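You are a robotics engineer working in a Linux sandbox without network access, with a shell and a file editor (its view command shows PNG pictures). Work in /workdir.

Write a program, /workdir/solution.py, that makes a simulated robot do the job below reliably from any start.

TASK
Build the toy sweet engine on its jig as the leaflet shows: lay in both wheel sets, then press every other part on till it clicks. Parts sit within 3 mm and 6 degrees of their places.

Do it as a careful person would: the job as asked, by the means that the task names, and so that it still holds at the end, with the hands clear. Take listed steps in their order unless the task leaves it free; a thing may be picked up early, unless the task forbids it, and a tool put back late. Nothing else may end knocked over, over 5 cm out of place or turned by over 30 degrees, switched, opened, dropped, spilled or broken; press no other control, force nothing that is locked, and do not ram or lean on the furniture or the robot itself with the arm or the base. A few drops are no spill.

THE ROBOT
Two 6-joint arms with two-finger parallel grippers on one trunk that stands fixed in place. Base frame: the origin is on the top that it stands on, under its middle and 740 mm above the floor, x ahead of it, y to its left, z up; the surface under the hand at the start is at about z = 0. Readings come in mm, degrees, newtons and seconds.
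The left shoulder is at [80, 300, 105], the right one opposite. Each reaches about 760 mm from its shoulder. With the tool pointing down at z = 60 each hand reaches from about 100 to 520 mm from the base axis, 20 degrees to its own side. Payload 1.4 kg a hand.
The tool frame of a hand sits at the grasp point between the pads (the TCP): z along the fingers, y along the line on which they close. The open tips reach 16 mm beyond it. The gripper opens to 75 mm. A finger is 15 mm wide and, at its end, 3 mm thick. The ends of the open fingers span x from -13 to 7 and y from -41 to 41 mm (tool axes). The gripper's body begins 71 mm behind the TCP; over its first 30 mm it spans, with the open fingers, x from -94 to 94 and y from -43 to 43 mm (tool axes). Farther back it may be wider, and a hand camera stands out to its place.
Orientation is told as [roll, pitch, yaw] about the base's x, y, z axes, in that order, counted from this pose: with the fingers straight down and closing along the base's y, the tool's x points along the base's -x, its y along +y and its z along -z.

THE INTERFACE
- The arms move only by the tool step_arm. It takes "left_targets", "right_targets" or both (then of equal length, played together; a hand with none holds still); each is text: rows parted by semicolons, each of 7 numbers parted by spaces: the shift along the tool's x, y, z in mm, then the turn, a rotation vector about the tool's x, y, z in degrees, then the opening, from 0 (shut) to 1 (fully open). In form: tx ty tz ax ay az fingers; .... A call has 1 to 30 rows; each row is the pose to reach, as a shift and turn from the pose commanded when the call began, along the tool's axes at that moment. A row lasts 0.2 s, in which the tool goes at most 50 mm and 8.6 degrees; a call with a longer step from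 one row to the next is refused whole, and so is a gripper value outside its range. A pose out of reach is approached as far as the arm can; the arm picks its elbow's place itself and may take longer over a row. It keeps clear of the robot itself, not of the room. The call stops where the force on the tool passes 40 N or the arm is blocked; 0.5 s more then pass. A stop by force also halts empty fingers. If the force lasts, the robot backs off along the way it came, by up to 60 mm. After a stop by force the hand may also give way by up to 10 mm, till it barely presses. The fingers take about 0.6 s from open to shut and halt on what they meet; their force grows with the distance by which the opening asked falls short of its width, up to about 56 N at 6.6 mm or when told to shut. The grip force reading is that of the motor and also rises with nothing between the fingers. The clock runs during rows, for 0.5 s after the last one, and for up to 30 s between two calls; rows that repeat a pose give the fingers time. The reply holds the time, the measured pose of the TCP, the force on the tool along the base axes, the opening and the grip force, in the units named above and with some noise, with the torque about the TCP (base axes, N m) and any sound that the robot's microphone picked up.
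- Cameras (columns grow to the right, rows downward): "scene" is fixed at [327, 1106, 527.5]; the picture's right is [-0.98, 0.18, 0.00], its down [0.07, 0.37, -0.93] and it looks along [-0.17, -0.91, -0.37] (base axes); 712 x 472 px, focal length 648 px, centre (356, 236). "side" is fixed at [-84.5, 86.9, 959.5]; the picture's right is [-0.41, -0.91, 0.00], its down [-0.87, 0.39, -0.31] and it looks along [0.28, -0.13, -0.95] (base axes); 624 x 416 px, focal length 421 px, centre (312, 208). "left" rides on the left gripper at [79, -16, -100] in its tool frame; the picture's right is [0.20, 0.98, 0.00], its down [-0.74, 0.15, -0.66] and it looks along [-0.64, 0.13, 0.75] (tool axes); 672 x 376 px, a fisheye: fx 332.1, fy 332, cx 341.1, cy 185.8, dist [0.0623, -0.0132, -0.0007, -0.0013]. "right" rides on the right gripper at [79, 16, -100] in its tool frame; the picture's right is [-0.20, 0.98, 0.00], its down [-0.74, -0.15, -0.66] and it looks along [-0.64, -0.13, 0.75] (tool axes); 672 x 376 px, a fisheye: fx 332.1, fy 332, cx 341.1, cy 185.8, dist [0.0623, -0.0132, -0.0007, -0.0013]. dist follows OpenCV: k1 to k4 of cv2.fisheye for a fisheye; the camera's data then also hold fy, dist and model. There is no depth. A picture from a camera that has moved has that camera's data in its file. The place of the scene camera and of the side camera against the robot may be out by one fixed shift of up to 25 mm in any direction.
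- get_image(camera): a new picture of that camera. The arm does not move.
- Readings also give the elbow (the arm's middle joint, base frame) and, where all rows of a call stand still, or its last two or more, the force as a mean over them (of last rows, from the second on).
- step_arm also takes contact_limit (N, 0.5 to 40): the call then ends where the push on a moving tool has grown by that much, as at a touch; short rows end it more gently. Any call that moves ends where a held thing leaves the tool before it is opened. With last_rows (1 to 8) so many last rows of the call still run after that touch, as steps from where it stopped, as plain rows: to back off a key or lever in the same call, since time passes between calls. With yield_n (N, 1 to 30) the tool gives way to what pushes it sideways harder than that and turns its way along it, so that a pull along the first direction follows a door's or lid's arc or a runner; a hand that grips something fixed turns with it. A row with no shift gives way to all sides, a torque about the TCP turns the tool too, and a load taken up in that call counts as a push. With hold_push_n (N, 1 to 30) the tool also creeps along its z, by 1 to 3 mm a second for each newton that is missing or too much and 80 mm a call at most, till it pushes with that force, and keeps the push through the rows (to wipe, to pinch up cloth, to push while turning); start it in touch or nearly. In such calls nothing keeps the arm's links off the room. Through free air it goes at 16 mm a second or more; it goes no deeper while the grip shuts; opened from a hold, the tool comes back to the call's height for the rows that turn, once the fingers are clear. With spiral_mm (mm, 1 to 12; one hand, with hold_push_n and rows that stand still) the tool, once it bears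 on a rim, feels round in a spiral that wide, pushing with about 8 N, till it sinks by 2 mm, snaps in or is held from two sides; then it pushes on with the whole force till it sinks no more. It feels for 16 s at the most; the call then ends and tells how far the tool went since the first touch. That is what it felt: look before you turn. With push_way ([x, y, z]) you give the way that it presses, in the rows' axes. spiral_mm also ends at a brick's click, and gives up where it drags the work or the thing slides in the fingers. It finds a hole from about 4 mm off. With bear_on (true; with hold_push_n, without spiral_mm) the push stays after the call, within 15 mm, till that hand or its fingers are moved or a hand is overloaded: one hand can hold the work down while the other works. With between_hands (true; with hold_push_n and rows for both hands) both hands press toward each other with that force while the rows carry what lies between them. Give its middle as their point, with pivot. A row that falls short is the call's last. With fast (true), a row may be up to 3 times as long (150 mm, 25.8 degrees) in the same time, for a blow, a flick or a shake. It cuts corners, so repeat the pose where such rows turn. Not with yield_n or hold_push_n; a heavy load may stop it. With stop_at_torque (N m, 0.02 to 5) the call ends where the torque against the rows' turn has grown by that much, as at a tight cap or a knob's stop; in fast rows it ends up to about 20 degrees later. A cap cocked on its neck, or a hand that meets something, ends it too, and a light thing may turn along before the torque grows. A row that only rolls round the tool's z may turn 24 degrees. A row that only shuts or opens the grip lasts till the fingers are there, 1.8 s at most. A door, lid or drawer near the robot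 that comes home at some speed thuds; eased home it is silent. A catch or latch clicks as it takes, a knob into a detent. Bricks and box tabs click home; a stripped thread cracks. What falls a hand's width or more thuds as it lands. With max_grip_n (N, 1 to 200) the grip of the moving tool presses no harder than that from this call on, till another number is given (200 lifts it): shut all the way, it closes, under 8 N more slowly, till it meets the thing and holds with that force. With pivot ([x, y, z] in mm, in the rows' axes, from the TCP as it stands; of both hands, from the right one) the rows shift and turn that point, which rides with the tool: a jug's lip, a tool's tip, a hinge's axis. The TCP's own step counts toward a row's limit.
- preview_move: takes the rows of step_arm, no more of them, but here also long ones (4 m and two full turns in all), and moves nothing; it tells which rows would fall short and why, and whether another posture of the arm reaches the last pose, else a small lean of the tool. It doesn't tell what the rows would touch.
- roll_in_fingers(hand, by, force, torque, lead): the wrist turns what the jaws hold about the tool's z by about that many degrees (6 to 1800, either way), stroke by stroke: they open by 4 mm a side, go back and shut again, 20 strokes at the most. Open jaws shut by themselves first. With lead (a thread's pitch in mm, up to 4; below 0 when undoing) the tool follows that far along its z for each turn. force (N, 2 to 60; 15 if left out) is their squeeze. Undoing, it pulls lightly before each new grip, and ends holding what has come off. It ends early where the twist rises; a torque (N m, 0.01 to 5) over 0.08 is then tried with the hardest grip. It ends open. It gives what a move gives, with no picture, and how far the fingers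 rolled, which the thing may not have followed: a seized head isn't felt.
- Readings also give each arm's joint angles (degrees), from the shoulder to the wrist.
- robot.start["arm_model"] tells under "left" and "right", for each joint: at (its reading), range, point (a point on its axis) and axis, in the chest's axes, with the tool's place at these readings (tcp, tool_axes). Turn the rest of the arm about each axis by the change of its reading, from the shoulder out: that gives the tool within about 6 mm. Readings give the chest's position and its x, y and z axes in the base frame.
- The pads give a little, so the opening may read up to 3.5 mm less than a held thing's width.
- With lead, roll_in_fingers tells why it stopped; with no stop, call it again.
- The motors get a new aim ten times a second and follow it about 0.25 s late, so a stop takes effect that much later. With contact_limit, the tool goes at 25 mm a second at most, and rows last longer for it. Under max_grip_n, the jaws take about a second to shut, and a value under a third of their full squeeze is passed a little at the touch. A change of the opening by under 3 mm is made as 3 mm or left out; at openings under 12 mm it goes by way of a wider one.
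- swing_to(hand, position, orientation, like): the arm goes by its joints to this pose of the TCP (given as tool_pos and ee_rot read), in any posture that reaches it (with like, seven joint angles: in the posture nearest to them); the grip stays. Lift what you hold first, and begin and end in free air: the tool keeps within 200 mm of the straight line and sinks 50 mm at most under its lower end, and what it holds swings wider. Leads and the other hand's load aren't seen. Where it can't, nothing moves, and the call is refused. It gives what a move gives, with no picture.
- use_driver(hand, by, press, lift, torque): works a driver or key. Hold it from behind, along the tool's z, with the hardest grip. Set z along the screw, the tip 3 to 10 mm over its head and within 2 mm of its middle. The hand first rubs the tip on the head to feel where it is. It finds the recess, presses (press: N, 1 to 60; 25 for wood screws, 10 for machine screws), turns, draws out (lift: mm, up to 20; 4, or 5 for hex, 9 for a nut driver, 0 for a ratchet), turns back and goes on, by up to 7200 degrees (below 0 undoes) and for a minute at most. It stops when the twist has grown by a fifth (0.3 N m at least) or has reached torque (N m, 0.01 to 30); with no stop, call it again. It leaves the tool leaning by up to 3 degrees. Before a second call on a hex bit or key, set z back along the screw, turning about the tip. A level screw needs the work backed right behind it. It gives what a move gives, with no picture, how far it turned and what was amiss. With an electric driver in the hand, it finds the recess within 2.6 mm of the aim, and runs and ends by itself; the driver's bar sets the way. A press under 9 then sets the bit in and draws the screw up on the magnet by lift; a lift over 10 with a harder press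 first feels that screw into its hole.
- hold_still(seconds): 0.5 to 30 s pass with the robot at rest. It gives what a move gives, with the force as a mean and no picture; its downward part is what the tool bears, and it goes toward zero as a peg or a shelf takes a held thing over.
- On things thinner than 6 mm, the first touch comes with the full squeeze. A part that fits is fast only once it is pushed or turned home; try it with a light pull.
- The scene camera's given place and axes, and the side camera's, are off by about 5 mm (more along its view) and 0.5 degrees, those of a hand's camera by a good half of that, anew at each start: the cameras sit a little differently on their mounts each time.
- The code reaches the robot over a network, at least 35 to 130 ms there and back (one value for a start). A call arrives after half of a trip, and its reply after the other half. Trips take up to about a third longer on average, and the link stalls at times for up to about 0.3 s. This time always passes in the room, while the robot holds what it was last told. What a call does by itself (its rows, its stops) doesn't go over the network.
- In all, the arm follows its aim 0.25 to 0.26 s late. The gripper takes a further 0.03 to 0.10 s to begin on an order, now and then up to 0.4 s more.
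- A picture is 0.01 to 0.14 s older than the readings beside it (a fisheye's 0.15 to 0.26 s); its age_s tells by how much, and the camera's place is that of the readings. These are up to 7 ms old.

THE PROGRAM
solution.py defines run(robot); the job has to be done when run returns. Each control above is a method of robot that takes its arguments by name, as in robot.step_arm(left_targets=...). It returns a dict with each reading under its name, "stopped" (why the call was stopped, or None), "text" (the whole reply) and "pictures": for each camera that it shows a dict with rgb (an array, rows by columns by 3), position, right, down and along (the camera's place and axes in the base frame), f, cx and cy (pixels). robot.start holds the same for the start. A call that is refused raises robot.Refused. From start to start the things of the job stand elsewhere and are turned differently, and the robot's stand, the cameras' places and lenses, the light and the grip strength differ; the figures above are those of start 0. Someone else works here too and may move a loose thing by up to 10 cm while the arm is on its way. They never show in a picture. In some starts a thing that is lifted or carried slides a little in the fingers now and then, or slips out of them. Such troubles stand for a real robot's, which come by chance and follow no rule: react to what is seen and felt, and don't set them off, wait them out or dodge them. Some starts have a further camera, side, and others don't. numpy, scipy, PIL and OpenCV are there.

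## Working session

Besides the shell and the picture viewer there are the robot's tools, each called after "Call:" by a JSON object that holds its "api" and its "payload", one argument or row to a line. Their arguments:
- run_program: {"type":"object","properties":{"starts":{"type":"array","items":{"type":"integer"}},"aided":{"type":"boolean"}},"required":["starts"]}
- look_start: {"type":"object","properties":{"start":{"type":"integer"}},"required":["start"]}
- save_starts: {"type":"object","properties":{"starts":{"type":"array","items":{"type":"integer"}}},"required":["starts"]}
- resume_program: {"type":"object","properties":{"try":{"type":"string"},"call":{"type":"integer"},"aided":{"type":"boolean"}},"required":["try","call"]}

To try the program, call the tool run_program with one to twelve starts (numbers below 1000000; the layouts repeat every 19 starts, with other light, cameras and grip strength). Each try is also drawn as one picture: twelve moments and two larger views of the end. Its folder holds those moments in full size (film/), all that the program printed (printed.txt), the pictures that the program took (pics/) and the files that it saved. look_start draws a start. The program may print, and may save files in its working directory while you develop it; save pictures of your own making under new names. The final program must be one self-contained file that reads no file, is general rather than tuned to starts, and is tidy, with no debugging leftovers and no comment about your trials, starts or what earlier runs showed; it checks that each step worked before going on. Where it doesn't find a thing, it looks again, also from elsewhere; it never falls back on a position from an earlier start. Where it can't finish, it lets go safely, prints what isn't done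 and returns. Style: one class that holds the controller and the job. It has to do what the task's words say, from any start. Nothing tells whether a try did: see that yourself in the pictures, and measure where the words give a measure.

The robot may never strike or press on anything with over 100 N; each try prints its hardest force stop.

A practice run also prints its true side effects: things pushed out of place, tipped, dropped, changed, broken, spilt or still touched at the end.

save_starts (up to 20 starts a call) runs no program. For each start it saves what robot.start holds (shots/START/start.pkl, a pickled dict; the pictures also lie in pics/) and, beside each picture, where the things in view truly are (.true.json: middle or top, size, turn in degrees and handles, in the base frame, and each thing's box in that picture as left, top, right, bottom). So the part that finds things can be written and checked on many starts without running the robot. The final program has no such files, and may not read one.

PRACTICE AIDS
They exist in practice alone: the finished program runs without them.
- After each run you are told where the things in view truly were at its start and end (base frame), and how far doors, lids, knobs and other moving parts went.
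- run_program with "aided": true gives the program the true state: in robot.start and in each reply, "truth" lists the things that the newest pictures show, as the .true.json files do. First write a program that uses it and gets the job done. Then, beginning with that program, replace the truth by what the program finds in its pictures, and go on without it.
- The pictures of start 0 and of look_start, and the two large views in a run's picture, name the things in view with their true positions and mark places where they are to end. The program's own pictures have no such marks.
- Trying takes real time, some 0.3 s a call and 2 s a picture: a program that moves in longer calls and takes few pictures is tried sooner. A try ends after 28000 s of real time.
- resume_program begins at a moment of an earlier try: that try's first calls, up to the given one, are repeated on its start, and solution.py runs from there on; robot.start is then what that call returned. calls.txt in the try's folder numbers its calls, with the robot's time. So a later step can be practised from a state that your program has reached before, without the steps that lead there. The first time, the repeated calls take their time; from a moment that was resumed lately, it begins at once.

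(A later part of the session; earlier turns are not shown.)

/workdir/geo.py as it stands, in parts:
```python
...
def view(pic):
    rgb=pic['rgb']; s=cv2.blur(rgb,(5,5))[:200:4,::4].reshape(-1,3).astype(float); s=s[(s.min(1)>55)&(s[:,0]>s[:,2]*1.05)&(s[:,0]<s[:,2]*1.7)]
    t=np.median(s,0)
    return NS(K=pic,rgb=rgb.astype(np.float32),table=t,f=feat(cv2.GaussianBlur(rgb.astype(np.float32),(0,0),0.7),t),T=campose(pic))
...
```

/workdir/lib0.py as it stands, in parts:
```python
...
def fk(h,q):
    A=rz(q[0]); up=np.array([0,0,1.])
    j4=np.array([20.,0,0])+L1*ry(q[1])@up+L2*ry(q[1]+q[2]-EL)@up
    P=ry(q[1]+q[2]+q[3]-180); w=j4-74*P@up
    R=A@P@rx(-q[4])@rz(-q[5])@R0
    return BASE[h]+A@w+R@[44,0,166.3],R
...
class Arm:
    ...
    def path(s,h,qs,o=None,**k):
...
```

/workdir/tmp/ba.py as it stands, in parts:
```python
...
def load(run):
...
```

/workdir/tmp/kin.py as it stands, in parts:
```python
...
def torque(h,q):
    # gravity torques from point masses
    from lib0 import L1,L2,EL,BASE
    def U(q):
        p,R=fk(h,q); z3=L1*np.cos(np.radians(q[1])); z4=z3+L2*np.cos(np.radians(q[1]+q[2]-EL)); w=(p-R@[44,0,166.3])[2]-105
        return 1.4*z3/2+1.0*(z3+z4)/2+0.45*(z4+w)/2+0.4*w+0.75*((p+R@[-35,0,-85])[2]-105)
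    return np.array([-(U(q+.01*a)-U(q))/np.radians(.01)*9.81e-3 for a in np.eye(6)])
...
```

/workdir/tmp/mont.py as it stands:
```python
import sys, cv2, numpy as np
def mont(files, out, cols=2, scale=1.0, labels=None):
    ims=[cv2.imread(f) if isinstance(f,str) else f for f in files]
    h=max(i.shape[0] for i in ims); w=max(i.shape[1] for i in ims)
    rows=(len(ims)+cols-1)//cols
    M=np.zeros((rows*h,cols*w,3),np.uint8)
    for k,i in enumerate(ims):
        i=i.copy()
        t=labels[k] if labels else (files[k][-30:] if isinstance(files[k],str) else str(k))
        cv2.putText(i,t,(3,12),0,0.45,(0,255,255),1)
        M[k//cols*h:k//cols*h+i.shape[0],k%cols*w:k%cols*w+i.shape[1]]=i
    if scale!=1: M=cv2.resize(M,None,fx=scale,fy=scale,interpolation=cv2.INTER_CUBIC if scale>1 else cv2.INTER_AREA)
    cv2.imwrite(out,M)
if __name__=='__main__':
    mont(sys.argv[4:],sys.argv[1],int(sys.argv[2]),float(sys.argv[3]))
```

View /workdir/tmp/a.png

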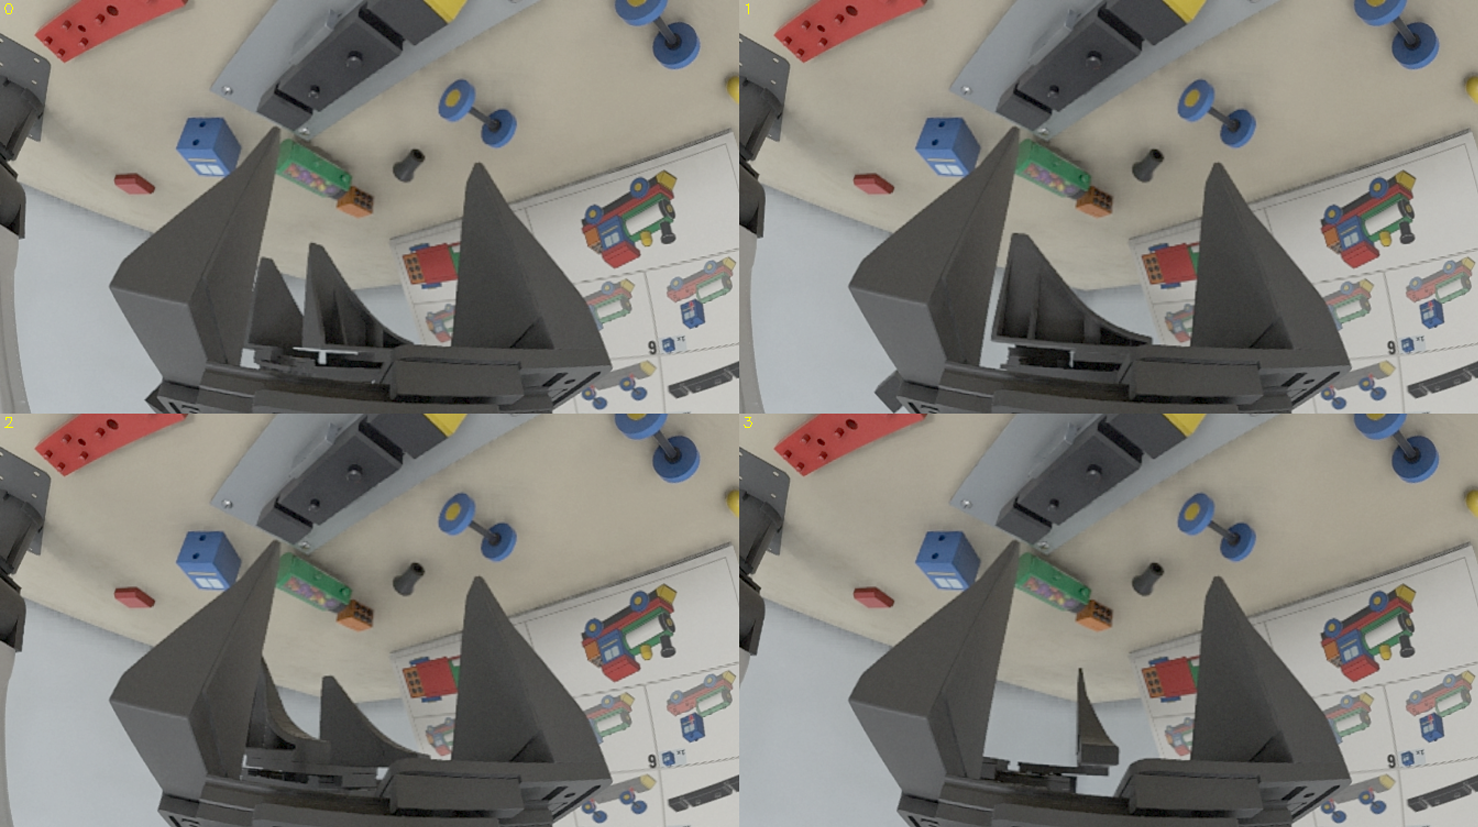

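```bash
mkdir -p /workdir/src && cd /workdir/src && cat > a_geometry.py <<'E'
"""Builds the toy sweet engine on its jig.

The hand cameras fit edge models of the parts to their pictures. One Kalman filter turns these fits into
the poses of the parts and into a calibration of both arms. A planner takes each part to its seat, by way
of the table where it has to be stood up, turned or passed to the other arm.

Units are mm, degrees and newtons. Poses are 4 x 4 matrices; the table is the plane z = 0.
"""
from types import SimpleNamespace as Record

import cv2
import numpy as np
from numpy.linalg import inv, norm
from scipy.linalg import block_diag
from scipy.spatial import ConvexHull
from scipy.spatial.transform import Rotation


# ---------------------------------------------------------------- poses

def shift(x=0.0, y=0.0, z=0.0):
    x, y, z = np.broadcast_arrays(x, y, z)
    pose = np.zeros(x.shape + (4, 4)) + np.eye(4)
    pose[..., 0, 3], pose[..., 1, 3], pose[..., 2, 3] = x, y, z
    return pose


def turn(axis, degrees):
    angle, i, j = np.radians(degrees), ("xyz".index(axis) + 1) % 3, ("xyz".index(axis) + 2) % 3
    pose = np.zeros(np.shape(angle) + (4, 4)) + np.eye(4)
    pose[..., i, i] = pose[..., j, j] = np.cos(angle)
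    pose[..., j, i], pose[..., i, j] = np.sin(angle), -np.sin(angle)
    return pose


def twist(step):
    """The pose made of a shift and a rotation vector."""
    step = np.asarray(step, float)
    pose = shift(step[..., 0], step[..., 1], step[..., 2])
    rotation = Rotation.from_rotvec(np.radians(step[..., 3:].reshape(-1, 3)))
    pose[..., :3, :3] = rotation.as_matrix().reshape(step.shape[:-1] + (3, 3))
    return pose


def untwist(pose):
    vector = Rotation.from_matrix(pose[..., :3, :3].reshape(-1, 3, 3)).as_rotvec(degrees=True)
    return np.concatenate([pose[..., :3, 3], vector.reshape(pose.shape[:-2] + (3,))], -1)


def carry(pose, points):
    """Points as seen from outside the pose; many poses give one set of points each."""
    origin = pose[:3, 3] if pose.ndim == 2 else pose[..., None, :3, 3]
    return points @ np.swapaxes(pose[..., :3, :3], -1, -2) + origin


def lattice(*axes):
    return np.stack(np.meshgrid(*axes, indexing="ij"), -1).reshape(-1, len(axes)).astype(float)


# ---------------------------------------------------------------- the arms

HANDS = ("left", "right")
SIDE = {"left": 1, "right": -1}
UPPER_ARM, FOREARM, ELBOW_BEND, WRIST_DROP = 264.0, 252.24, 13.76, 74.0
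DOWN = turn("y", 180)
GRIPPER = DOWN @ shift(44, 0, 166.3)
JOINT_LOW = np.array([-140, -60, 28, -88, -88, -118.0])
JOINT_HIGH = np.array([140, 110, 168, 88, 88, 118.0])
FRICTION = np.array([0.42, 1.1, 1.0, 0.9, 0.8, 1.1])
PLAY = np.array([0.1, 0.05, 0.05, 0.27, 0.27, 0.55])

# What may be wrong with an arm's readings: six numbers each, as prior mean and spread.
ARM_ERRORS = {
    "offset": (np.zeros(6), [0.6, 0.6, 0.6, 2.5, 2.5, 2.5]),
    "flex": ([0, 0.05, 0.05, 0.9, 1.2, 0], [0.001, 0.05, 0.08, 0.5, 0.6, 0.3]),
    "play": (PLAY, [0.06, 0.05, 0.05, 0.12, 0.12, 0.2]),
    "wander": (np.zeros(6), [0.05, 0.06, 0.06, 0.15, 0.15, 0.2]),
    "stand": ([0, 0, 0, 0, -0.3, 0], [5, 5, 5, 0.6, 0.6, 0.001]),
    "camera": (np.zeros(6), [3, 3, 4, 0.3, 0.3, 0.3]),
}


def shoulder(hand):
    return shift(60, 300 * SIDE[hand], 105)


def links(q):
    """Frames of the elbow, the two wrist pivots and the tool, seen from the shoulder."""
    elbow = turn("z", q[..., 0]) @ shift(20) @ turn("y", q[..., 1]) @ shift(z=UPPER_ARM)
    pitch = elbow @ turn("y", q[..., 2] - ELBOW_BEND) @ shift(z=FOREARM)
    roll = pitch @ turn("y", q[..., 3] + ELBOW_BEND - 180) @ shift(z=-WRIST_DROP)
    return elbow, pitch, roll, roll @ turn("x", -q[..., 4]) @ turn("z", -q[..., 5]) @ GRIPPER


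def forward(q):
    return links(q)[-1]


def backward(tool):
    """Joint angles for a tool pose seen from the shoulder; out of reach gives a straight elbow."""
    wrist = tool @ inv(GRIPPER)
    x, y, z = np.moveaxis(wrist[..., :3, 3], -1, 0)
    azimuth = np.arctan2(y, x)
    m = turn("z", -np.degrees(azimuth)) @ wrist
    pitch = np.arctan2(m[..., 0, 2], m[..., 2, 2])
    out, up = np.hypot(x, y) - 20 + WRIST_DROP * np.sin(pitch), z + WRIST_DROP * np.cos(pitch)
    bend = np.arccos(np.clip((out ** 2 + up ** 2 - UPPER_ARM ** 2 - FOREARM ** 2) / (2 * UPPER_ARM * FOREARM), -1, 1))
    lean = np.arctan2(out, up) - np.arctan2(FOREARM * np.sin(bend), UPPER_ARM + FOREARM * np.cos(bend))
    bend = bend + np.radians(ELBOW_BEND)
    return np.degrees(np.stack([azimuth, lean, bend, (pitch - lean - bend + 2 * np.pi) % (2 * np.pi) - np.pi,
                                np.arcsin(np.clip(m[..., 1, 2], -1, 1)), -np.arctan2(m[..., 1, 0], m[..., 1, 1])], -1))


def slack(q):
    """How far the joints are from their nearest limit."""
    return np.minimum(q - JOINT_LOW, JOINT_HIGH - q).min(-1)


def raised(q, height, inward=0.0):
    """The posture with the tool higher up; it keeps its orientation as far as the wrist allows."""
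    tool = forward(q)
    radius = norm(tool[..., :2, 3], axis=-1)
    back = -inward * tool[..., :2, 3] / radius[..., None]
    upright = backward(shift(back[..., 0], back[..., 1], height) @ tool)
    upright[..., 2] = np.maximum(upright[..., 2], np.minimum(q[..., 2], JOINT_LOW[2] + 2))
    swung = q - np.degrees(height / (radius - 20))[..., None] * np.eye(6)[1]
    share = np.clip((np.maximum(q[..., 3], 84) - q[..., 3]) / np.maximum(upright[..., 3] - q[..., 3], 1e-6), 0, 1)
    share = np.where(upright[..., 3] <= 84, 1, share)
    return swung + share[..., None] * (upright - swung)


def gravity_torque(q):
    elbow, pitch, roll, tool = links(q + 0.01 * np.eye(7, 6, -1))
    heights = [frame[:, 2, 3] for frame in (elbow, pitch, roll, tool @ shift(-35, 0, -85))]
    energy = np.array([1.2, 0.72, 0.62, 0.75]) @ heights * 9.81e-3
    return (energy[0] - energy[1:]) / np.radians(0.01)


def hand_points(gap):
    """Points on the fingers, and points on the rest of the hand, in the tool frame."""
    levels = [(16, -4.5, 0, 3), (11, -9.5, 0, 3.8), (6, -14, 0, 4.6), (-2, -21, 0.3, 6), (-11, -29.5, 0.7, 7.6),
              (-23, -40, 1.4, 12.5), (-35, -50, 2.1, 17.5)]
    fingers = [(x, side * (gap / 2 + y), z) for z, back, inner, outer in levels for side in (-1, 1)
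               for x in np.linspace(back, 6.4, 3) for y in (inner, outer)]
    rail = lattice([-62, -28, 7], [-gap / 2 - 23, 0, gap / 2 + 23], [-50])
    body = lattice([-94, -45, 10], [-50, -17, 17, 50], [-66, -95])
    camera = lattice([50, 94], [-40, 0, 40], [-80, -115])
    motors = lattice([-90, 2], [-45, 45], [-140, -190])
    return np.array(fingers), np.vstack([rail, body, camera, motors])


E
cat > b_models.py <<'E'
# ---------------------------------------------------------------- the parts

TABLE, GREY, BLACK, RED, ORANGE, YELLOW, GREEN, BLUE, WHITE, SWEETS, RED_HOLE, ORANGE_HOLE, GREEN_HOLE, BLUE_HOLE = range(14)
TINTS = np.array([[150, 140, 118], [130, 130, 128], [38, 38, 38], [135, 38, 33], [170, 95, 38], [165, 142, 35],
                  [38, 95, 48], [35, 68, 125], [170, 180, 180], [90, 75, 75], [40, 8, 8], [55, 22, 8], [12, 32, 15],
                  [8, 18, 40]], np.float32)
BOTH = (-1, 1)


def box(colour, xs, ys, zs):
    return colour, lattice(xs, ys, zs)


def prism(colour, axis, ends, profile):
    return colour, np.array([np.insert(np.array(p, float), "xyz".index(axis), e) for p in profile for e in ends])


def lathe(colour, axis, centre, profile, sides=24):
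    angles = np.arange(sides) * 2 * np.pi / sides
    ring = np.c_[np.cos(angles), np.sin(angles)] * 2 / (1 + np.cos(np.pi / sides))
    return colour, np.vstack([np.insert(centre + radius * ring, "xyz".index(axis), at, axis=1) for at, radius in profile])


def disc(colour, axis, centre, radius, ends, sides=16):
    return lathe(colour, axis, centre, [(end, radius) for end in ends], sides)


def peg(colour, centre, radius, foot):
    return lathe(colour, "z", centre, [(foot, radius), (foot + 5.3, radius), (foot + 5.9, radius - 0.6)], 16)


def hole(colour, centre, radius, z):
    return disc(colour, "z", centre, radius, (z - 0.03, z + 0.03))


def shape(*solids):
    """A model made of coloured convex solids: its faces for ray casting and samples along its edges."""
    planes, rows = [], []
    for number, (_, corners) in enumerate(solids):
        hull = ConvexHull(corners)
        faces = hull.equations
        planes.append(faces[np.unique(faces.round(4), axis=0, return_index=True)[1]])
        for i, neighbours in enumerate(hull.neighbors):
            for opposite, j in enumerate(neighbours):
                a, b = corners[np.delete(hull.simplices[i], opposite)]
                length, flatness = norm(b - a), faces[i, :3] @ faces[j, :3]
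                count = max(1, round(length / 1.5))
                if j > i and flatness < 0.9999 and length > 0.3:
                    rows += [[*(a + share * (b - a)), *((b - a) / count), *faces[i, :3], *faces[j, :3], flatness, number]
                             for share in (np.arange(count) + 0.5) / count]
    rows, colours = np.array(rows), np.array([colour for colour, _ in solids])
    owner = rows[:, 13].astype(int)
    buried = np.array([(rows[:, :3] @ p[:, :3].T + p[:, 3]).max(1) < 0.01 for p in planes]).T
    buried[np.arange(len(rows)), owner] = False
    rows = rows[~(buried & (colours == colours[owner, None])).any(1)]
    corners = np.vstack([c for _, c in solids])
    corners = corners[ConvexHull(corners).vertices]
    middles = np.array([(c.min(0) + c.max(0)) / 2 for _, c in solids])
    centre = (corners.min(0) + corners.max(0)) / 2
    return Record(solids=[c for _, c in solids], planes=planes, colours=colours, middles=middles,
                  radii=np.array([norm(c - m, axis=1).max() for (_, c), m in zip(solids, middles)]),
                  points=rows[:, :3], spans=rows[:, 3:6], normals=(rows[:, 6:9], rows[:, 9:12]), sharp=rows[:, 12] < 0.88,
                  corners=corners, centre=centre, radius=norm(corners - centre, axis=1).max())


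def slot_wall(x, side):
    return [(x + side * 3.25, 18), (x + side * 3.25, 26), (x + side * 5.15, 28)]


def window(side, half):
    outline = [(0.86, 25.1), (8.6, 25.1), (10.6, 26.1), (11.6, 28.1), (11.6, 37.7), (10.6, 39.7), (8.6, 40.7), (0.86, 40.7)]
    return prism(WHITE, "y", (side * 15.87, side * 15.93), [(half * x, z) for x, z in outline])


def finger(side):
    levels = [(16.16, -4.45, 6.29, -0.1, 2.89), (6.7, -13.68, 6.45, -0.1, 4.47), (-11.16, -29.53, 6.54, 0.71, 7.57),
              (-48, -62.05, 6.64, 2.93, 22.8)]
    rings = [lattice((back, front), (side * inner, side * outer), [z]) for z, back, front, inner, outer in levels]
    return shape((BLACK, np.vstack(rings[:3])), (BLACK, np.vstack(rings[2:])))


FINGERS = {side: finger(side) for side in BOTH}
RAIL = shape(box(BLACK, (-60, 10), (-65, 65), (-90, -48)))

# Every part's x points to the rear of the finished engine, and its z up from its underside.
JIG = shape(box(GREY, (-104.6, 99.6), (-44.7, 44.7), (0, 5)), box(GREY, (-80.6, 66.3), (-11, 11), (5, 14)),
            *[box(GREY, (-17.75, 17.75), (s * 15.9, s * 20.6), (5, 20.3)) for s in BOTH],
            *[box(GREY, xs, (-11.8, 11.8), (5, 18.3)) for xs in ((66.3, 73.5), (-87.8, -80.6))])
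CHASSIS = shape(box(BLACK, (-66, 66), (-15, 15), (14, 19)),
                prism(BLACK, "y", (-15, 15), slot_wall(-40, 1) + slot_wall(40, -1)),
                *[prism(BLACK, "y", (-15, 15), slot_wall(s * 40, s) + [(s * 66, 18), (s * 66, 28)]) for s in BOTH],
                peg(BLACK, (-18, 0), 4, 28), peg(BLACK, (18, 0), 2.8, 28),
                prism(YELLOW, "y", (-15, 15), [(-66, 14), (-66, 27.3), (-66.2, 27.3), (-80.2, 16.5), (-80.2, 14)]))
WHEELS = shape(disc(BLACK, "y", (0, 0), 2.5, (-18.5, 18.5)),
               *[disc(colour, "y", (0, 0), radius, (s * inner, s * outer), sides) for s in BOTH for colour, radius, inner, outer, sides
                 in ((BLUE, 14, 18.5, 23.55, 32), (YELLOW, 6, 23.55, 24.5, 16), (BLACK, 5, 16.2, 18.5, 16))])
DECK = shape(box(RED, (-67.9, 67.9), (-17, 17), (0, 8.9)), hole(RED_HOLE, (-18, 0), 4.5, 8.9), hole(RED_HOLE, (18, 0), 3.3, 8.9),
             peg(RED, (-52, 0), 4, 8.9), *[peg(RED, at, 2.75, 8.9) for at in ((-6, 0), (25, 9), (25, -9), (56, 7), (56, -7))])
BOILER = shape(box(GREEN, (-34.2, 33.85), (-10.75, 10.75), (0, 8.1)), box(GREEN, (-33, 32.65), (-7, 7), (34.8, 38.8)),
               disc(GREEN, "x", (0, 21.9), 14.9, (28.8, 33.85), 32), disc(BLACK, "x", (0, 21.9), 14.9, (-34.2, -27), 32),
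               disc(SWEETS, "x", (0, 21.9), 14.4, (-27, 28.8), 32), disc(YELLOW, "x", (0, 21.9), 4.6, (-36.2, -34.2)),
               peg(GREEN, (-22.2, 0), 3.45, 38.8), peg(GREEN, (9.9, 0), 2.75, 38.8),
               hole(GREEN_HOLE, (-22.2, 0), 4.5, 0), hole(GREEN_HOLE, (23.8, 0), 3.3, 0))
CAB = shape(box(BLUE, (-17.8, 17.8), (-15.9, 15.9), (0, 45.8)), *[peg(BLUE, (0, s * 10.4), 2.75, 45.9) for s in BOTH],
            *[hole(BLUE_HOLE, (0, s * 9), 3.3, 0) for s in BOTH], *[window(s, half) for s in BOTH for half in BOTH],
            *[box(YELLOW, (-13.6, 13.6), (s * 15.87, s * 15.93), (15.65, 17.85)) for s in BOTH])
BUNKER = shape(box(ORANGE, (-10.4, 10.4), (-15.9, 15.9), (0, 22.6)), *[hole(ORANGE_HOLE, (0, s * 7), 3.3, 0) for s in BOTH],
               *[lathe(BLACK, "z", at, [(22.6, 4), (24.7, 3), (26.15, 1)], 12) for at in lattice((-4.7, 4.7), (-9.2, 0, 9.2))])
ROOF = shape(prism(RED, "x", (-21.45, 21.45), [(s * y, z) for s in BOTH for y, z in ((18.95, 0), (18.95, 7.85), (14.1, 12.95))]))
CHIMNEY = shape(disc(BLACK, "z", (0, 0), 6.85, (0, 17.2), 24), lathe(BLACK, "z", (0, 0), [(17.2, 6.85), (24.8, 10.5), (26.8, 10.5)]))
DOME = shape(lathe(YELLOW, "z", (0, 0), [(0, 7.5)] + [(11.7 + 7.35 * np.sin(a), 7.5 * np.cos(a)) for a in np.radians(range(0, 90, 20))]),
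             hole(ORANGE_HOLE, (0, 0), 3.3, 0))


def part(model, colour, order, seat, tilts, grips):
    """A kind of part. order: its symmetry about z. tilts: how it may rest on the table besides upright.
    grips: closing axis, width, height of the point between the pads, and how far the tips pass that point."""
    faces = []
    for axis, angle in [("x", 0)] + tilts:
        tilted = turn(axis, angle) @ shift(*-model.centre)
        faces.append(shift(z=-carry(tilted, model.corners)[:, 2].min()) @ tilted)
    return Record(shape=model, colour=colour, order=order, seat=seat, faces=faces, grips=grips)


# In the leaflet's order; seats are given in the frame of the chassis.
PARTS = {
    "front wheels": part(WHEELS, BLUE, 2, shift(-40, 0, 21.5), [], [("y", 49, 0, 6)]),
    "rear wheels": part(WHEELS, BLUE, 2, shift(40, 0, 21.5), [], [("y", 49, 0, 6)]),
    "deck": part(DECK, RED, 1, shift(0, 0, 28), [], [("y", 34, 4.5, 2.5)]),
    "boiler": part(BOILER, GREEN, 1, shift(-29.8, 0, 37), [("x", a) for a in (80, -80, 101, -101)],
                   [("y", 29, 22, 7), ("x", 70, 22, 8)]),
    "cab": part(CAB, BLUE, 2, shift(25, 0, 37), [("x", 90), ("y", 90)], [("y", 32, 35, 8), ("x", 36, 23, 8)]),
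    "bunker": part(BUNKER, ORANGE, 2, shift(56, 0, 37), [("y", 90), ("x", 90), ("x", 180)],
                   [("y", 32, 13, 4.5), ("x", 21, 12, 5)]),
    "roof": part(ROOF, RED, 2, shift(25, 0, 83), [("y", 90), ("x", 180)], [("y", 38, 4.5, 2.5), ("x", 43, 5, 3)]),
    "chimney": part(CHIMNEY, BLACK, 24, shift(-52, 0, 76), [("x", 81.6), ("x", 180)], [("x", 21, 25, 4.5)]),
    "dome": part(DOME, YELLOW, 24, shift(-19.9, 0, 76), [("x", 90)], [("x", 15, 7, 3)]),
}
ENGINE = Record(shape=CHASSIS, colour=BLACK, order=1, faces=[shift(-CHASSIS.centre[0])])


E
cat > c_vision.py <<'E'
# ---------------------------------------------------------------- pictures

def project(lens, points):
    off_axis = np.hypot(points[..., 0], points[..., 1]) + 1e-9
    angle = np.arctan2(off_axis, points[..., 2])
    scale = angle * np.polyval([*lens["dist"][::-1], 1], np.minimum(angle, 1.3) ** 2) / off_axis
    return points[..., :2] * scale[..., None] * (lens["f"], lens["fy"]) + (lens["cx"], lens["cy"])


def rays(lens, pixels):
    flat = (pixels - (lens["cx"], lens["cy"])) / (lens["f"], lens["fy"])
    angle = radius = norm(flat, axis=-1, keepdims=True) + 1e-9
    for _ in range(5):
        angle = radius / np.polyval([*lens["dist"][::-1], 1], angle ** 2)
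    return np.concatenate([flat * np.sin(angle) / radius, np.cos(angle)], -1)


def camera_pose(picture):
    u, _, v = np.linalg.svd(np.array([picture["right"], picture["down"], picture["along"]]).T)
    pose = shift(*picture["position"])
    pose[:3, :3] = u @ v
    return pose


def features(rgb, table):
    """Brightness and two chroma values, all relative to the table; shade changes only the first."""
    red, green, blue = np.moveaxis(np.log((rgb + 12) / (table + 12)), -1, 0)
    return np.stack([(red + green + blue) / 3, 2 * (red - green), 2 * blue - red - green], -1)


PALETTE = features(TINTS, TINTS[TABLE])
# Which labels a pixel may carry where a model has a given colour.
LOOKS_LIKE = np.eye(len(TINTS), dtype=bool)
for _colour, _labels in ((TABLE, [GREY]), (GREY, [TABLE]), (WHITE, [GREY, TABLE, BLUE]), (SWEETS, range(GREY, WHITE)),
                         (RED_HOLE, [RED, BLACK]), (ORANGE_HOLE, [ORANGE, YELLOW, RED, BLACK]),
                         (GREEN_HOLE, [GREEN, BLACK]), (BLUE_HOLE, [BLUE, BLACK])):
    LOOKS_LIKE[_colour, list(_labels)] = True


def table_colour(rgb, guess):
    """The table is the warmest of the pale surfaces; an earlier estimate gives its chroma at once."""
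    pixels = cv2.blur(rgb, (5, 5))[::4, ::4].reshape(-1, 3)
    pixels = pixels[(pixels.min(1) > 50) & (pixels.max(1) < np.minimum(1.75 * pixels.min(1), 250))]
    if guess is None:
        warmth = pixels[:, 0] / pixels[:, 2]
        guess = np.median(pixels[warmth > np.percentile(warmth, 75)], 0)
    for _ in range(3):
        alike = pixels[norm(features(pixels, guess)[:, 1:], axis=1) < 0.1]
        if len(alike) > 300:
            guess = np.median(alike, 0)
    return guess


def prepare(picture, guess):
    """What the fits need of a picture: colour features, linear light and a label for each pixel."""
    rgb = picture["rgb"].astype(np.float32)
    table = table_colour(rgb, guess)
    smooth = cv2.GaussianBlur(rgb, (0, 0), 0.7)
    hue, saturation, value = cv2.split(cv2.cvtColor((smooth + 4) * TINTS[TABLE] / table / (1, 0.99, 0.95) / 255 * np.float32(1), cv2.COLOR_RGB2HSV)
                                       if False else cv2.cvtColor(((smooth + 4) * TINTS[TABLE] / table).astype(np.float32), cv2.COLOR_RGB2HSV))
    vivid = np.array([RED, ORANGE, YELLOW, GREEN, BLUE, RED])[np.digitize(hue, (14, 38, 75, 180, 290))]
    labels = np.where(value < 68, BLACK, GREY)
    soft = features(cv2.GaussianBlur(rgb, (0, 0), 1.5), table)
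    bare = (np.abs(soft[..., 1]) < 0.08) & (np.abs(soft[..., 2]) < 0.09) & (soft[..., 0] > -0.55)
    labels[bare] = TABLE
    labels = np.where((saturation > 0.4) & (saturation * value > 17), vivid, labels).astype(np.uint8)
    return Record(lens=picture, table=table, features=features(smooth, table), light=(rgb / 140) ** 2.2 * 64,
                  labels=labels, size=np.array(labels.shape[::-1]))


def cast(items, directions):
    """Depth, colour and number of the first item on each ray. Items are (shape, pose in the camera)."""
    depth, colour = np.full(len(directions), np.inf), np.full(len(directions), TABLE)
    owner = np.full(len(directions), -1)
    for number, (model, pose) in enumerate(items):
        eye, local = -pose[:3, 3] @ pose[:3, :3], directions @ pose[:3, :3]
        middles = model.middles - eye
        near = (middles ** 2).sum(1) - (local @ middles.T) ** 2 < model.radii ** 2
        for k in np.flatnonzero(near.any(0)):
            rows, planes = np.flatnonzero(near[:, k]), model.planes[k]
            slope = local[rows] @ planes[:, :3].T + 1e-12
            reach = -(planes[:, :3] @ eye + planes[:, 3]) / slope
            enter, leave = np.where(slope < 0, reach, -np.inf).max(1), np.where(slope > 0, reach, np.inf).min(1)
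            hit = (enter > 0) & (enter < leave) & (enter < depth[rows])
            depth[rows[hit]], colour[rows[hit]], owner[rows[hit]] = enter[hit], model.colours[k], number
    return depth, colour, owner


def outline(view, item, others):
    """The visible edge samples of an item, with the colours expected on both sides."""
    model, pose = item
    sight = -pose[:3, 3] @ pose[:3, :3] - model.points
    a, b = [(normals * sight).sum(1) for normals in model.normals]
    rows = np.flatnonzero((a * b < 0) | (model.sharp & (a > 0) & (b > 0)))
    points = carry(pose, model.points[rows])
    pixels = project(view.lens, points)
    inside = (pixels > 3).all(1) & (pixels < view.size - 4).all(1) & (points[:, 2] > 10)
    rows, points, pixels = rows[inside], points[inside], pixels[inside]
    along = 10 * (project(view.lens, points + 0.1 * model.spans[rows] @ pose[:3, :3].T) - pixels)
    length, distance = norm(along, axis=1) + 1e-9, norm(points, axis=1)
    across = along[:, ::-1] * (1, -1) / length[:, None]
    directions = rays(view.lens, np.vstack([pixels, pixels - 1.2 * across, pixels + 1.2 * across]))
    depth, colour, owner = [x.reshape(3, -1) for x in cast([item, *others], directions)]
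    seen = (depth[0] > distance - 0.35) & (owner[1:] == 0).any(0) & ~((owner[1:] > 0) & (depth[1:] < distance - 4)).any(0)
    return Record(points=model.points[rows[seen]], across=across[seen], sides=colour[1:, seen],
                  weight=np.minimum(length[seen] / 3, 1.5), plain=(colour[1] == colour[2])[seen])


def profiles(image, pixels, across, steps):
    along = across[:, ::-1] * (-1, 1)
    spots = [(pixels + k * along)[:, None] + steps[:, None] * across[:, None] for k in (-1, 0, 1)]
    return sum(cv2.remap(image, s.astype(np.float32), None, cv2.INTER_CUBIC, borderMode=cv2.BORDER_REPLICATE) for s in spots) / 3


def find_edges(view, edge, pixels, reach):
    """For each sample: how far off the picture's edge is, in pixels, and how sure that is (0 to 1)."""
    steps = np.arange(-reach - 2.5, reach + 2.6, 0.5)
    colours, light = profiles(view.features, pixels, edge.across, steps), profiles(view.light, pixels, edge.across, steps)
    change, slope, steps = colours[:, 6:] - colours[:, :-6], norm(light[:, 4:-2] - light[:, 2:-4], axis=2), steps[3:-3]
    before, after = PALETTE[edge.sides]
    contrast = (after - before) / np.maximum(norm(after - before, axis=1), 0.1)[:, None] ** 2
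    merit = np.einsum("nsk,nk->ns", change, contrast)
    merit = np.where(edge.plain[:, None], np.clip(np.abs(change[..., 0]) / 0.25, 0, 1.5), merit.clip(0, 1) + 0.1 * merit.clip(0, 2))
    merit /= 1 + np.minimum(((colours[:, :-6, 1:] - before[:, None, 1:]) ** 2).sum(2),
                            ((colours[:, 6:, 1:] - after[:, None, 1:]) ** 2).sum(2)) / 0.36
    rows = np.arange(len(pixels))
    best = (merit * np.exp(-0.5 * (steps / (1.2 * reach)) ** 2))[:, 2:-2].argmax(1) + 2
    nearby = np.clip(best[:, None] + np.arange(-3, 4), 1, len(steps) - 2)
    top = nearby[rows, slope[rows[:, None], nearby].argmax(1)]
    left, middle, right = (slope[rows, top + k] for k in (-1, 0, 1))
    peak = (middle >= left) & (middle >= right)
    offset = steps[top] + peak * 0.25 * (left - right) / np.minimum(left - 2 * middle + right, -1e-3)
    strength = middle / 12 / (light[rows, top + 3].mean(1).clip(1) / 64) ** 0.55
    return offset, np.clip((merit[rows, best] - 0.25) / 0.35, 0, 1) * np.where(peak, 1, 0.2) * strength.clip(0, 1) ** 2


def align(view, items, others, spread, reach):
    """Moves the items onto the picture's edges, as far as their joint covariance lets them.

    Steps are twists about each item's centre. Gives the new items and, for each, the
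    information matrix and gradient of its edges and the share of them that were found in place."""
    starts = [pose @ shift(*model.centre) for model, pose in items]
    step, stiffness = np.zeros((len(items), 6)), inv(spread)
    reaches = [r for r in (24, 16, 10, 6) if r < 1.5 * reach] + [4, 3, 2]
    for number, reach in enumerate(reaches):
        if number == 0 or reach in (10, 4, 2):
            edges = [outline(view, item, items[:k] + items[k + 1:] + others) for k, item in enumerate(items)]
        terms = []
        for (model, pose), edge in zip(items, edges):
            if len(edge.points) == 0:
                terms.append((np.zeros((0, 6)), np.zeros(0), np.zeros(0)))
                continue
            pixels = project(view.lens, carry(pose, edge.points + 0.01 * np.eye(4, 3, -1)[:, None]))
            gradient = ((pixels[1:] - pixels[0]) * edge.across).sum(2).T / 0.01
            offset, sure = find_edges(view, edge, pixels[0], reach)
            jacobian = np.c_[gradient, np.radians(np.cross(edge.points - model.centre, gradient))]
            terms.append((jacobian, offset, sure * edge.weight * np.where(edge.plain, 0.5 * (reach < 5), 1)))
        change = np.zeros_like(step)
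        for scale in (0.6, 0.6, 0.4, 0.25, 0.25):
            weights = [w / (1 + ((r - j @ c) / (scale * reach)) ** 2) / (0.75 * reach ** 2) for (j, r, w), c in zip(terms, change)]
            information = [j.T @ (j * w[:, None]) for (j, _, _), w in zip(terms, weights)]
            pull = np.array([j.T @ (w * r) for (j, r, _), w in zip(terms, weights)])
            change = np.linalg.solve(block_diag(*information) + stiffness, pull.ravel() - stiffness @ step.ravel()).reshape(-1, 6)
        step += change
        items = [(model, start @ twist(s) @ shift(*-model.centre)) for (model, _), start, s in zip(items, starts, step)]
    fits = []
    for edge, (j, r, w), h, g, c in zip(edges, terms, information, pull, change):
        length = (edge.weight * np.where(edge.plain, 0.15, 1)).sum()
        found = (w * np.where(edge.plain, 0.3, 1) * np.exp(-0.5 * (r - j @ c) ** 2)).sum()
        fits.append(Record(information=h, gradient=g - h @ c, length=length, found=found / (length + 1e-6)))
    return items, fits


def window_round(view, middle, radius, count=700):
    """Rays and labels of pixels that cover a ball given in the camera frame, and the share inside the picture."""
    grid = lattice(*[np.linspace(-1, 1, round((count * 4 / np.pi) ** 0.5))] * 2)
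    side = np.cross(middle, (0, 1, 0.01))
    axes = np.array([side / norm(side), np.cross(middle, side) / norm(np.cross(middle, side))])
    points = middle + radius * grid[norm(grid, axis=1) <= 1] @ axes
    pixels = np.rint(project(view.lens, points)).astype(int)
    inside = (pixels >= 0).all(1) & (pixels < view.size).all(1) & (points[:, 2] > 10)
    labels = view.labels[pixels[:, 1].clip(0, view.size[1] - 1), pixels[:, 0].clip(0, view.size[0] - 1)]
    return Record(rays=points / norm(points, axis=1, keepdims=True), labels=labels, inside=inside)


def overlap(patch, item, behind):
    """How well an item explains the colours of a patch, and the share of it that is in sight.
    behind is what cast gives there for all else that is known."""
    depth, colour, owner = cast([item], patch.rays)
    shown = (depth < behind[0]) & patch.inside
    stray = (patch.labels >= BLACK) & (behind[1] < BLACK) & ~shown & patch.inside
    agreeing = LOOKS_LIKE[colour, patch.labels] & shown
    return agreeing.sum() / max(shown.sum() + stray.sum(), 1), shown.sum() / max((owner == 0).sum(), 1)


def silhouettes(view, items, margin):
    """A mask of the pixels on or near the items."""
    mask = np.zeros(view.labels.shape, np.uint8)
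    for model, pose in items:
        points = carry(pose, model.points)
        if points[:, 2].max() > 10:
            for corners in model.solids:
                middles = (corners[:, None] + corners[None, ::max(1, len(corners) // 8)]).reshape(-1, 3) / 2
                points = carry(pose, np.vstack([corners, middles]))
                if (points[:, 2] > 1).sum() > 2:
                    cv2.fillConvexPoly(mask, cv2.convexHull(np.rint(project(view.lens, points[points[:, 2] > 1])).astype(np.int32)), 1)
    return cv2.dilate(mask, np.ones((2 * margin + 1,) * 2, np.uint8)) > 0


E
python3 - <<'E'
s=open('/workdir/src/c_vision.py').read()
a=s.index("    hue, saturation, value = cv2.split("); b=s.index("    vivid =")
s=s[:a]+"    hue, saturation, value = cv2.split(cv2.cvtColor((smooth + 4) * TINTS[TABLE] / table, cv2.COLOR_RGB2HSV))\n"+s[b:]
open('/workdir/src/c_vision.py','w').write(s)
E
cd /workdir; cat src/a_*.py src/b_*.py src/c_*.py > core.py; cat > tmp/t8.py <<'E'
import sys,time; sys.path[:0]=['/workdir','/workdir/tmp']
t=time.time()
from core import *
print(time.time()-t)
import pickle
from mont import mont
q=np.random.uniform(-40,40,(5,6))+[0,20,80,40,0,0]; print(np.abs(backward(forward(q))-q).max())
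import lib0; print(lib0.fk('right',q[0])[0],(shoulder('right')@forward(q[0]))[:3,3], gravity_torque(q[0]))
from kin import torque; print(torque('right',q[0]))
ims=[]
for run,idx in(('004_start9',(3,12,22,30)),('005_start10',(30,40,50,60))):
    A=[e for e in pickle.load(open(f'runs/{run}/log.pkl','rb')) if e[0]=='pic' and e[2] in HANDS]
    for i in idx:
        e=A[min(i,len(A)-1)]; p=e[3]['pictures'][e[2]]; t=time.time(); V=prepare(p,None); print(V.table,time.time()-t)
        ims+=[np.ascontiguousarray(p['rgb'][:,:,::-1]),np.ascontiguousarray((TINTS[V.labels][:,:,::-1]*1.4).clip(0,255).astype(np.uint8))]
mont(ims,'tmp/a.png',4,.7)
E
python3 tmp/t8.py
```

```text
0.9715418815612793
2.842170943040401e-14
[ 578.6147665  -165.50839791  220.75675028] [ 578.61580332 -165.50810751  220.75346569] [ 0.         10.08409992  6.04771915  1.11722177 -0.05789032 -0.01752051]
[-0.   10.12  6.07  1.12 -0.06 -0.02]
[115.68 105.54  85.24] 0.05427718162536621
[121.92 110.24  89.  ] 0.0291135311126709
[127.44 114.48  93.  ] 0.022181034088134766
[133.04 126.28 105.56] 0.025095462799072266
[127.52 116.4   96.88] 0.026485443115234375
[106.8  100.92  85.88] 0.022072553634643555
[130.36 123.84 105.56] 0.02450418472290039
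[130.36 123.84 105.56] 0.022678613662719727
```

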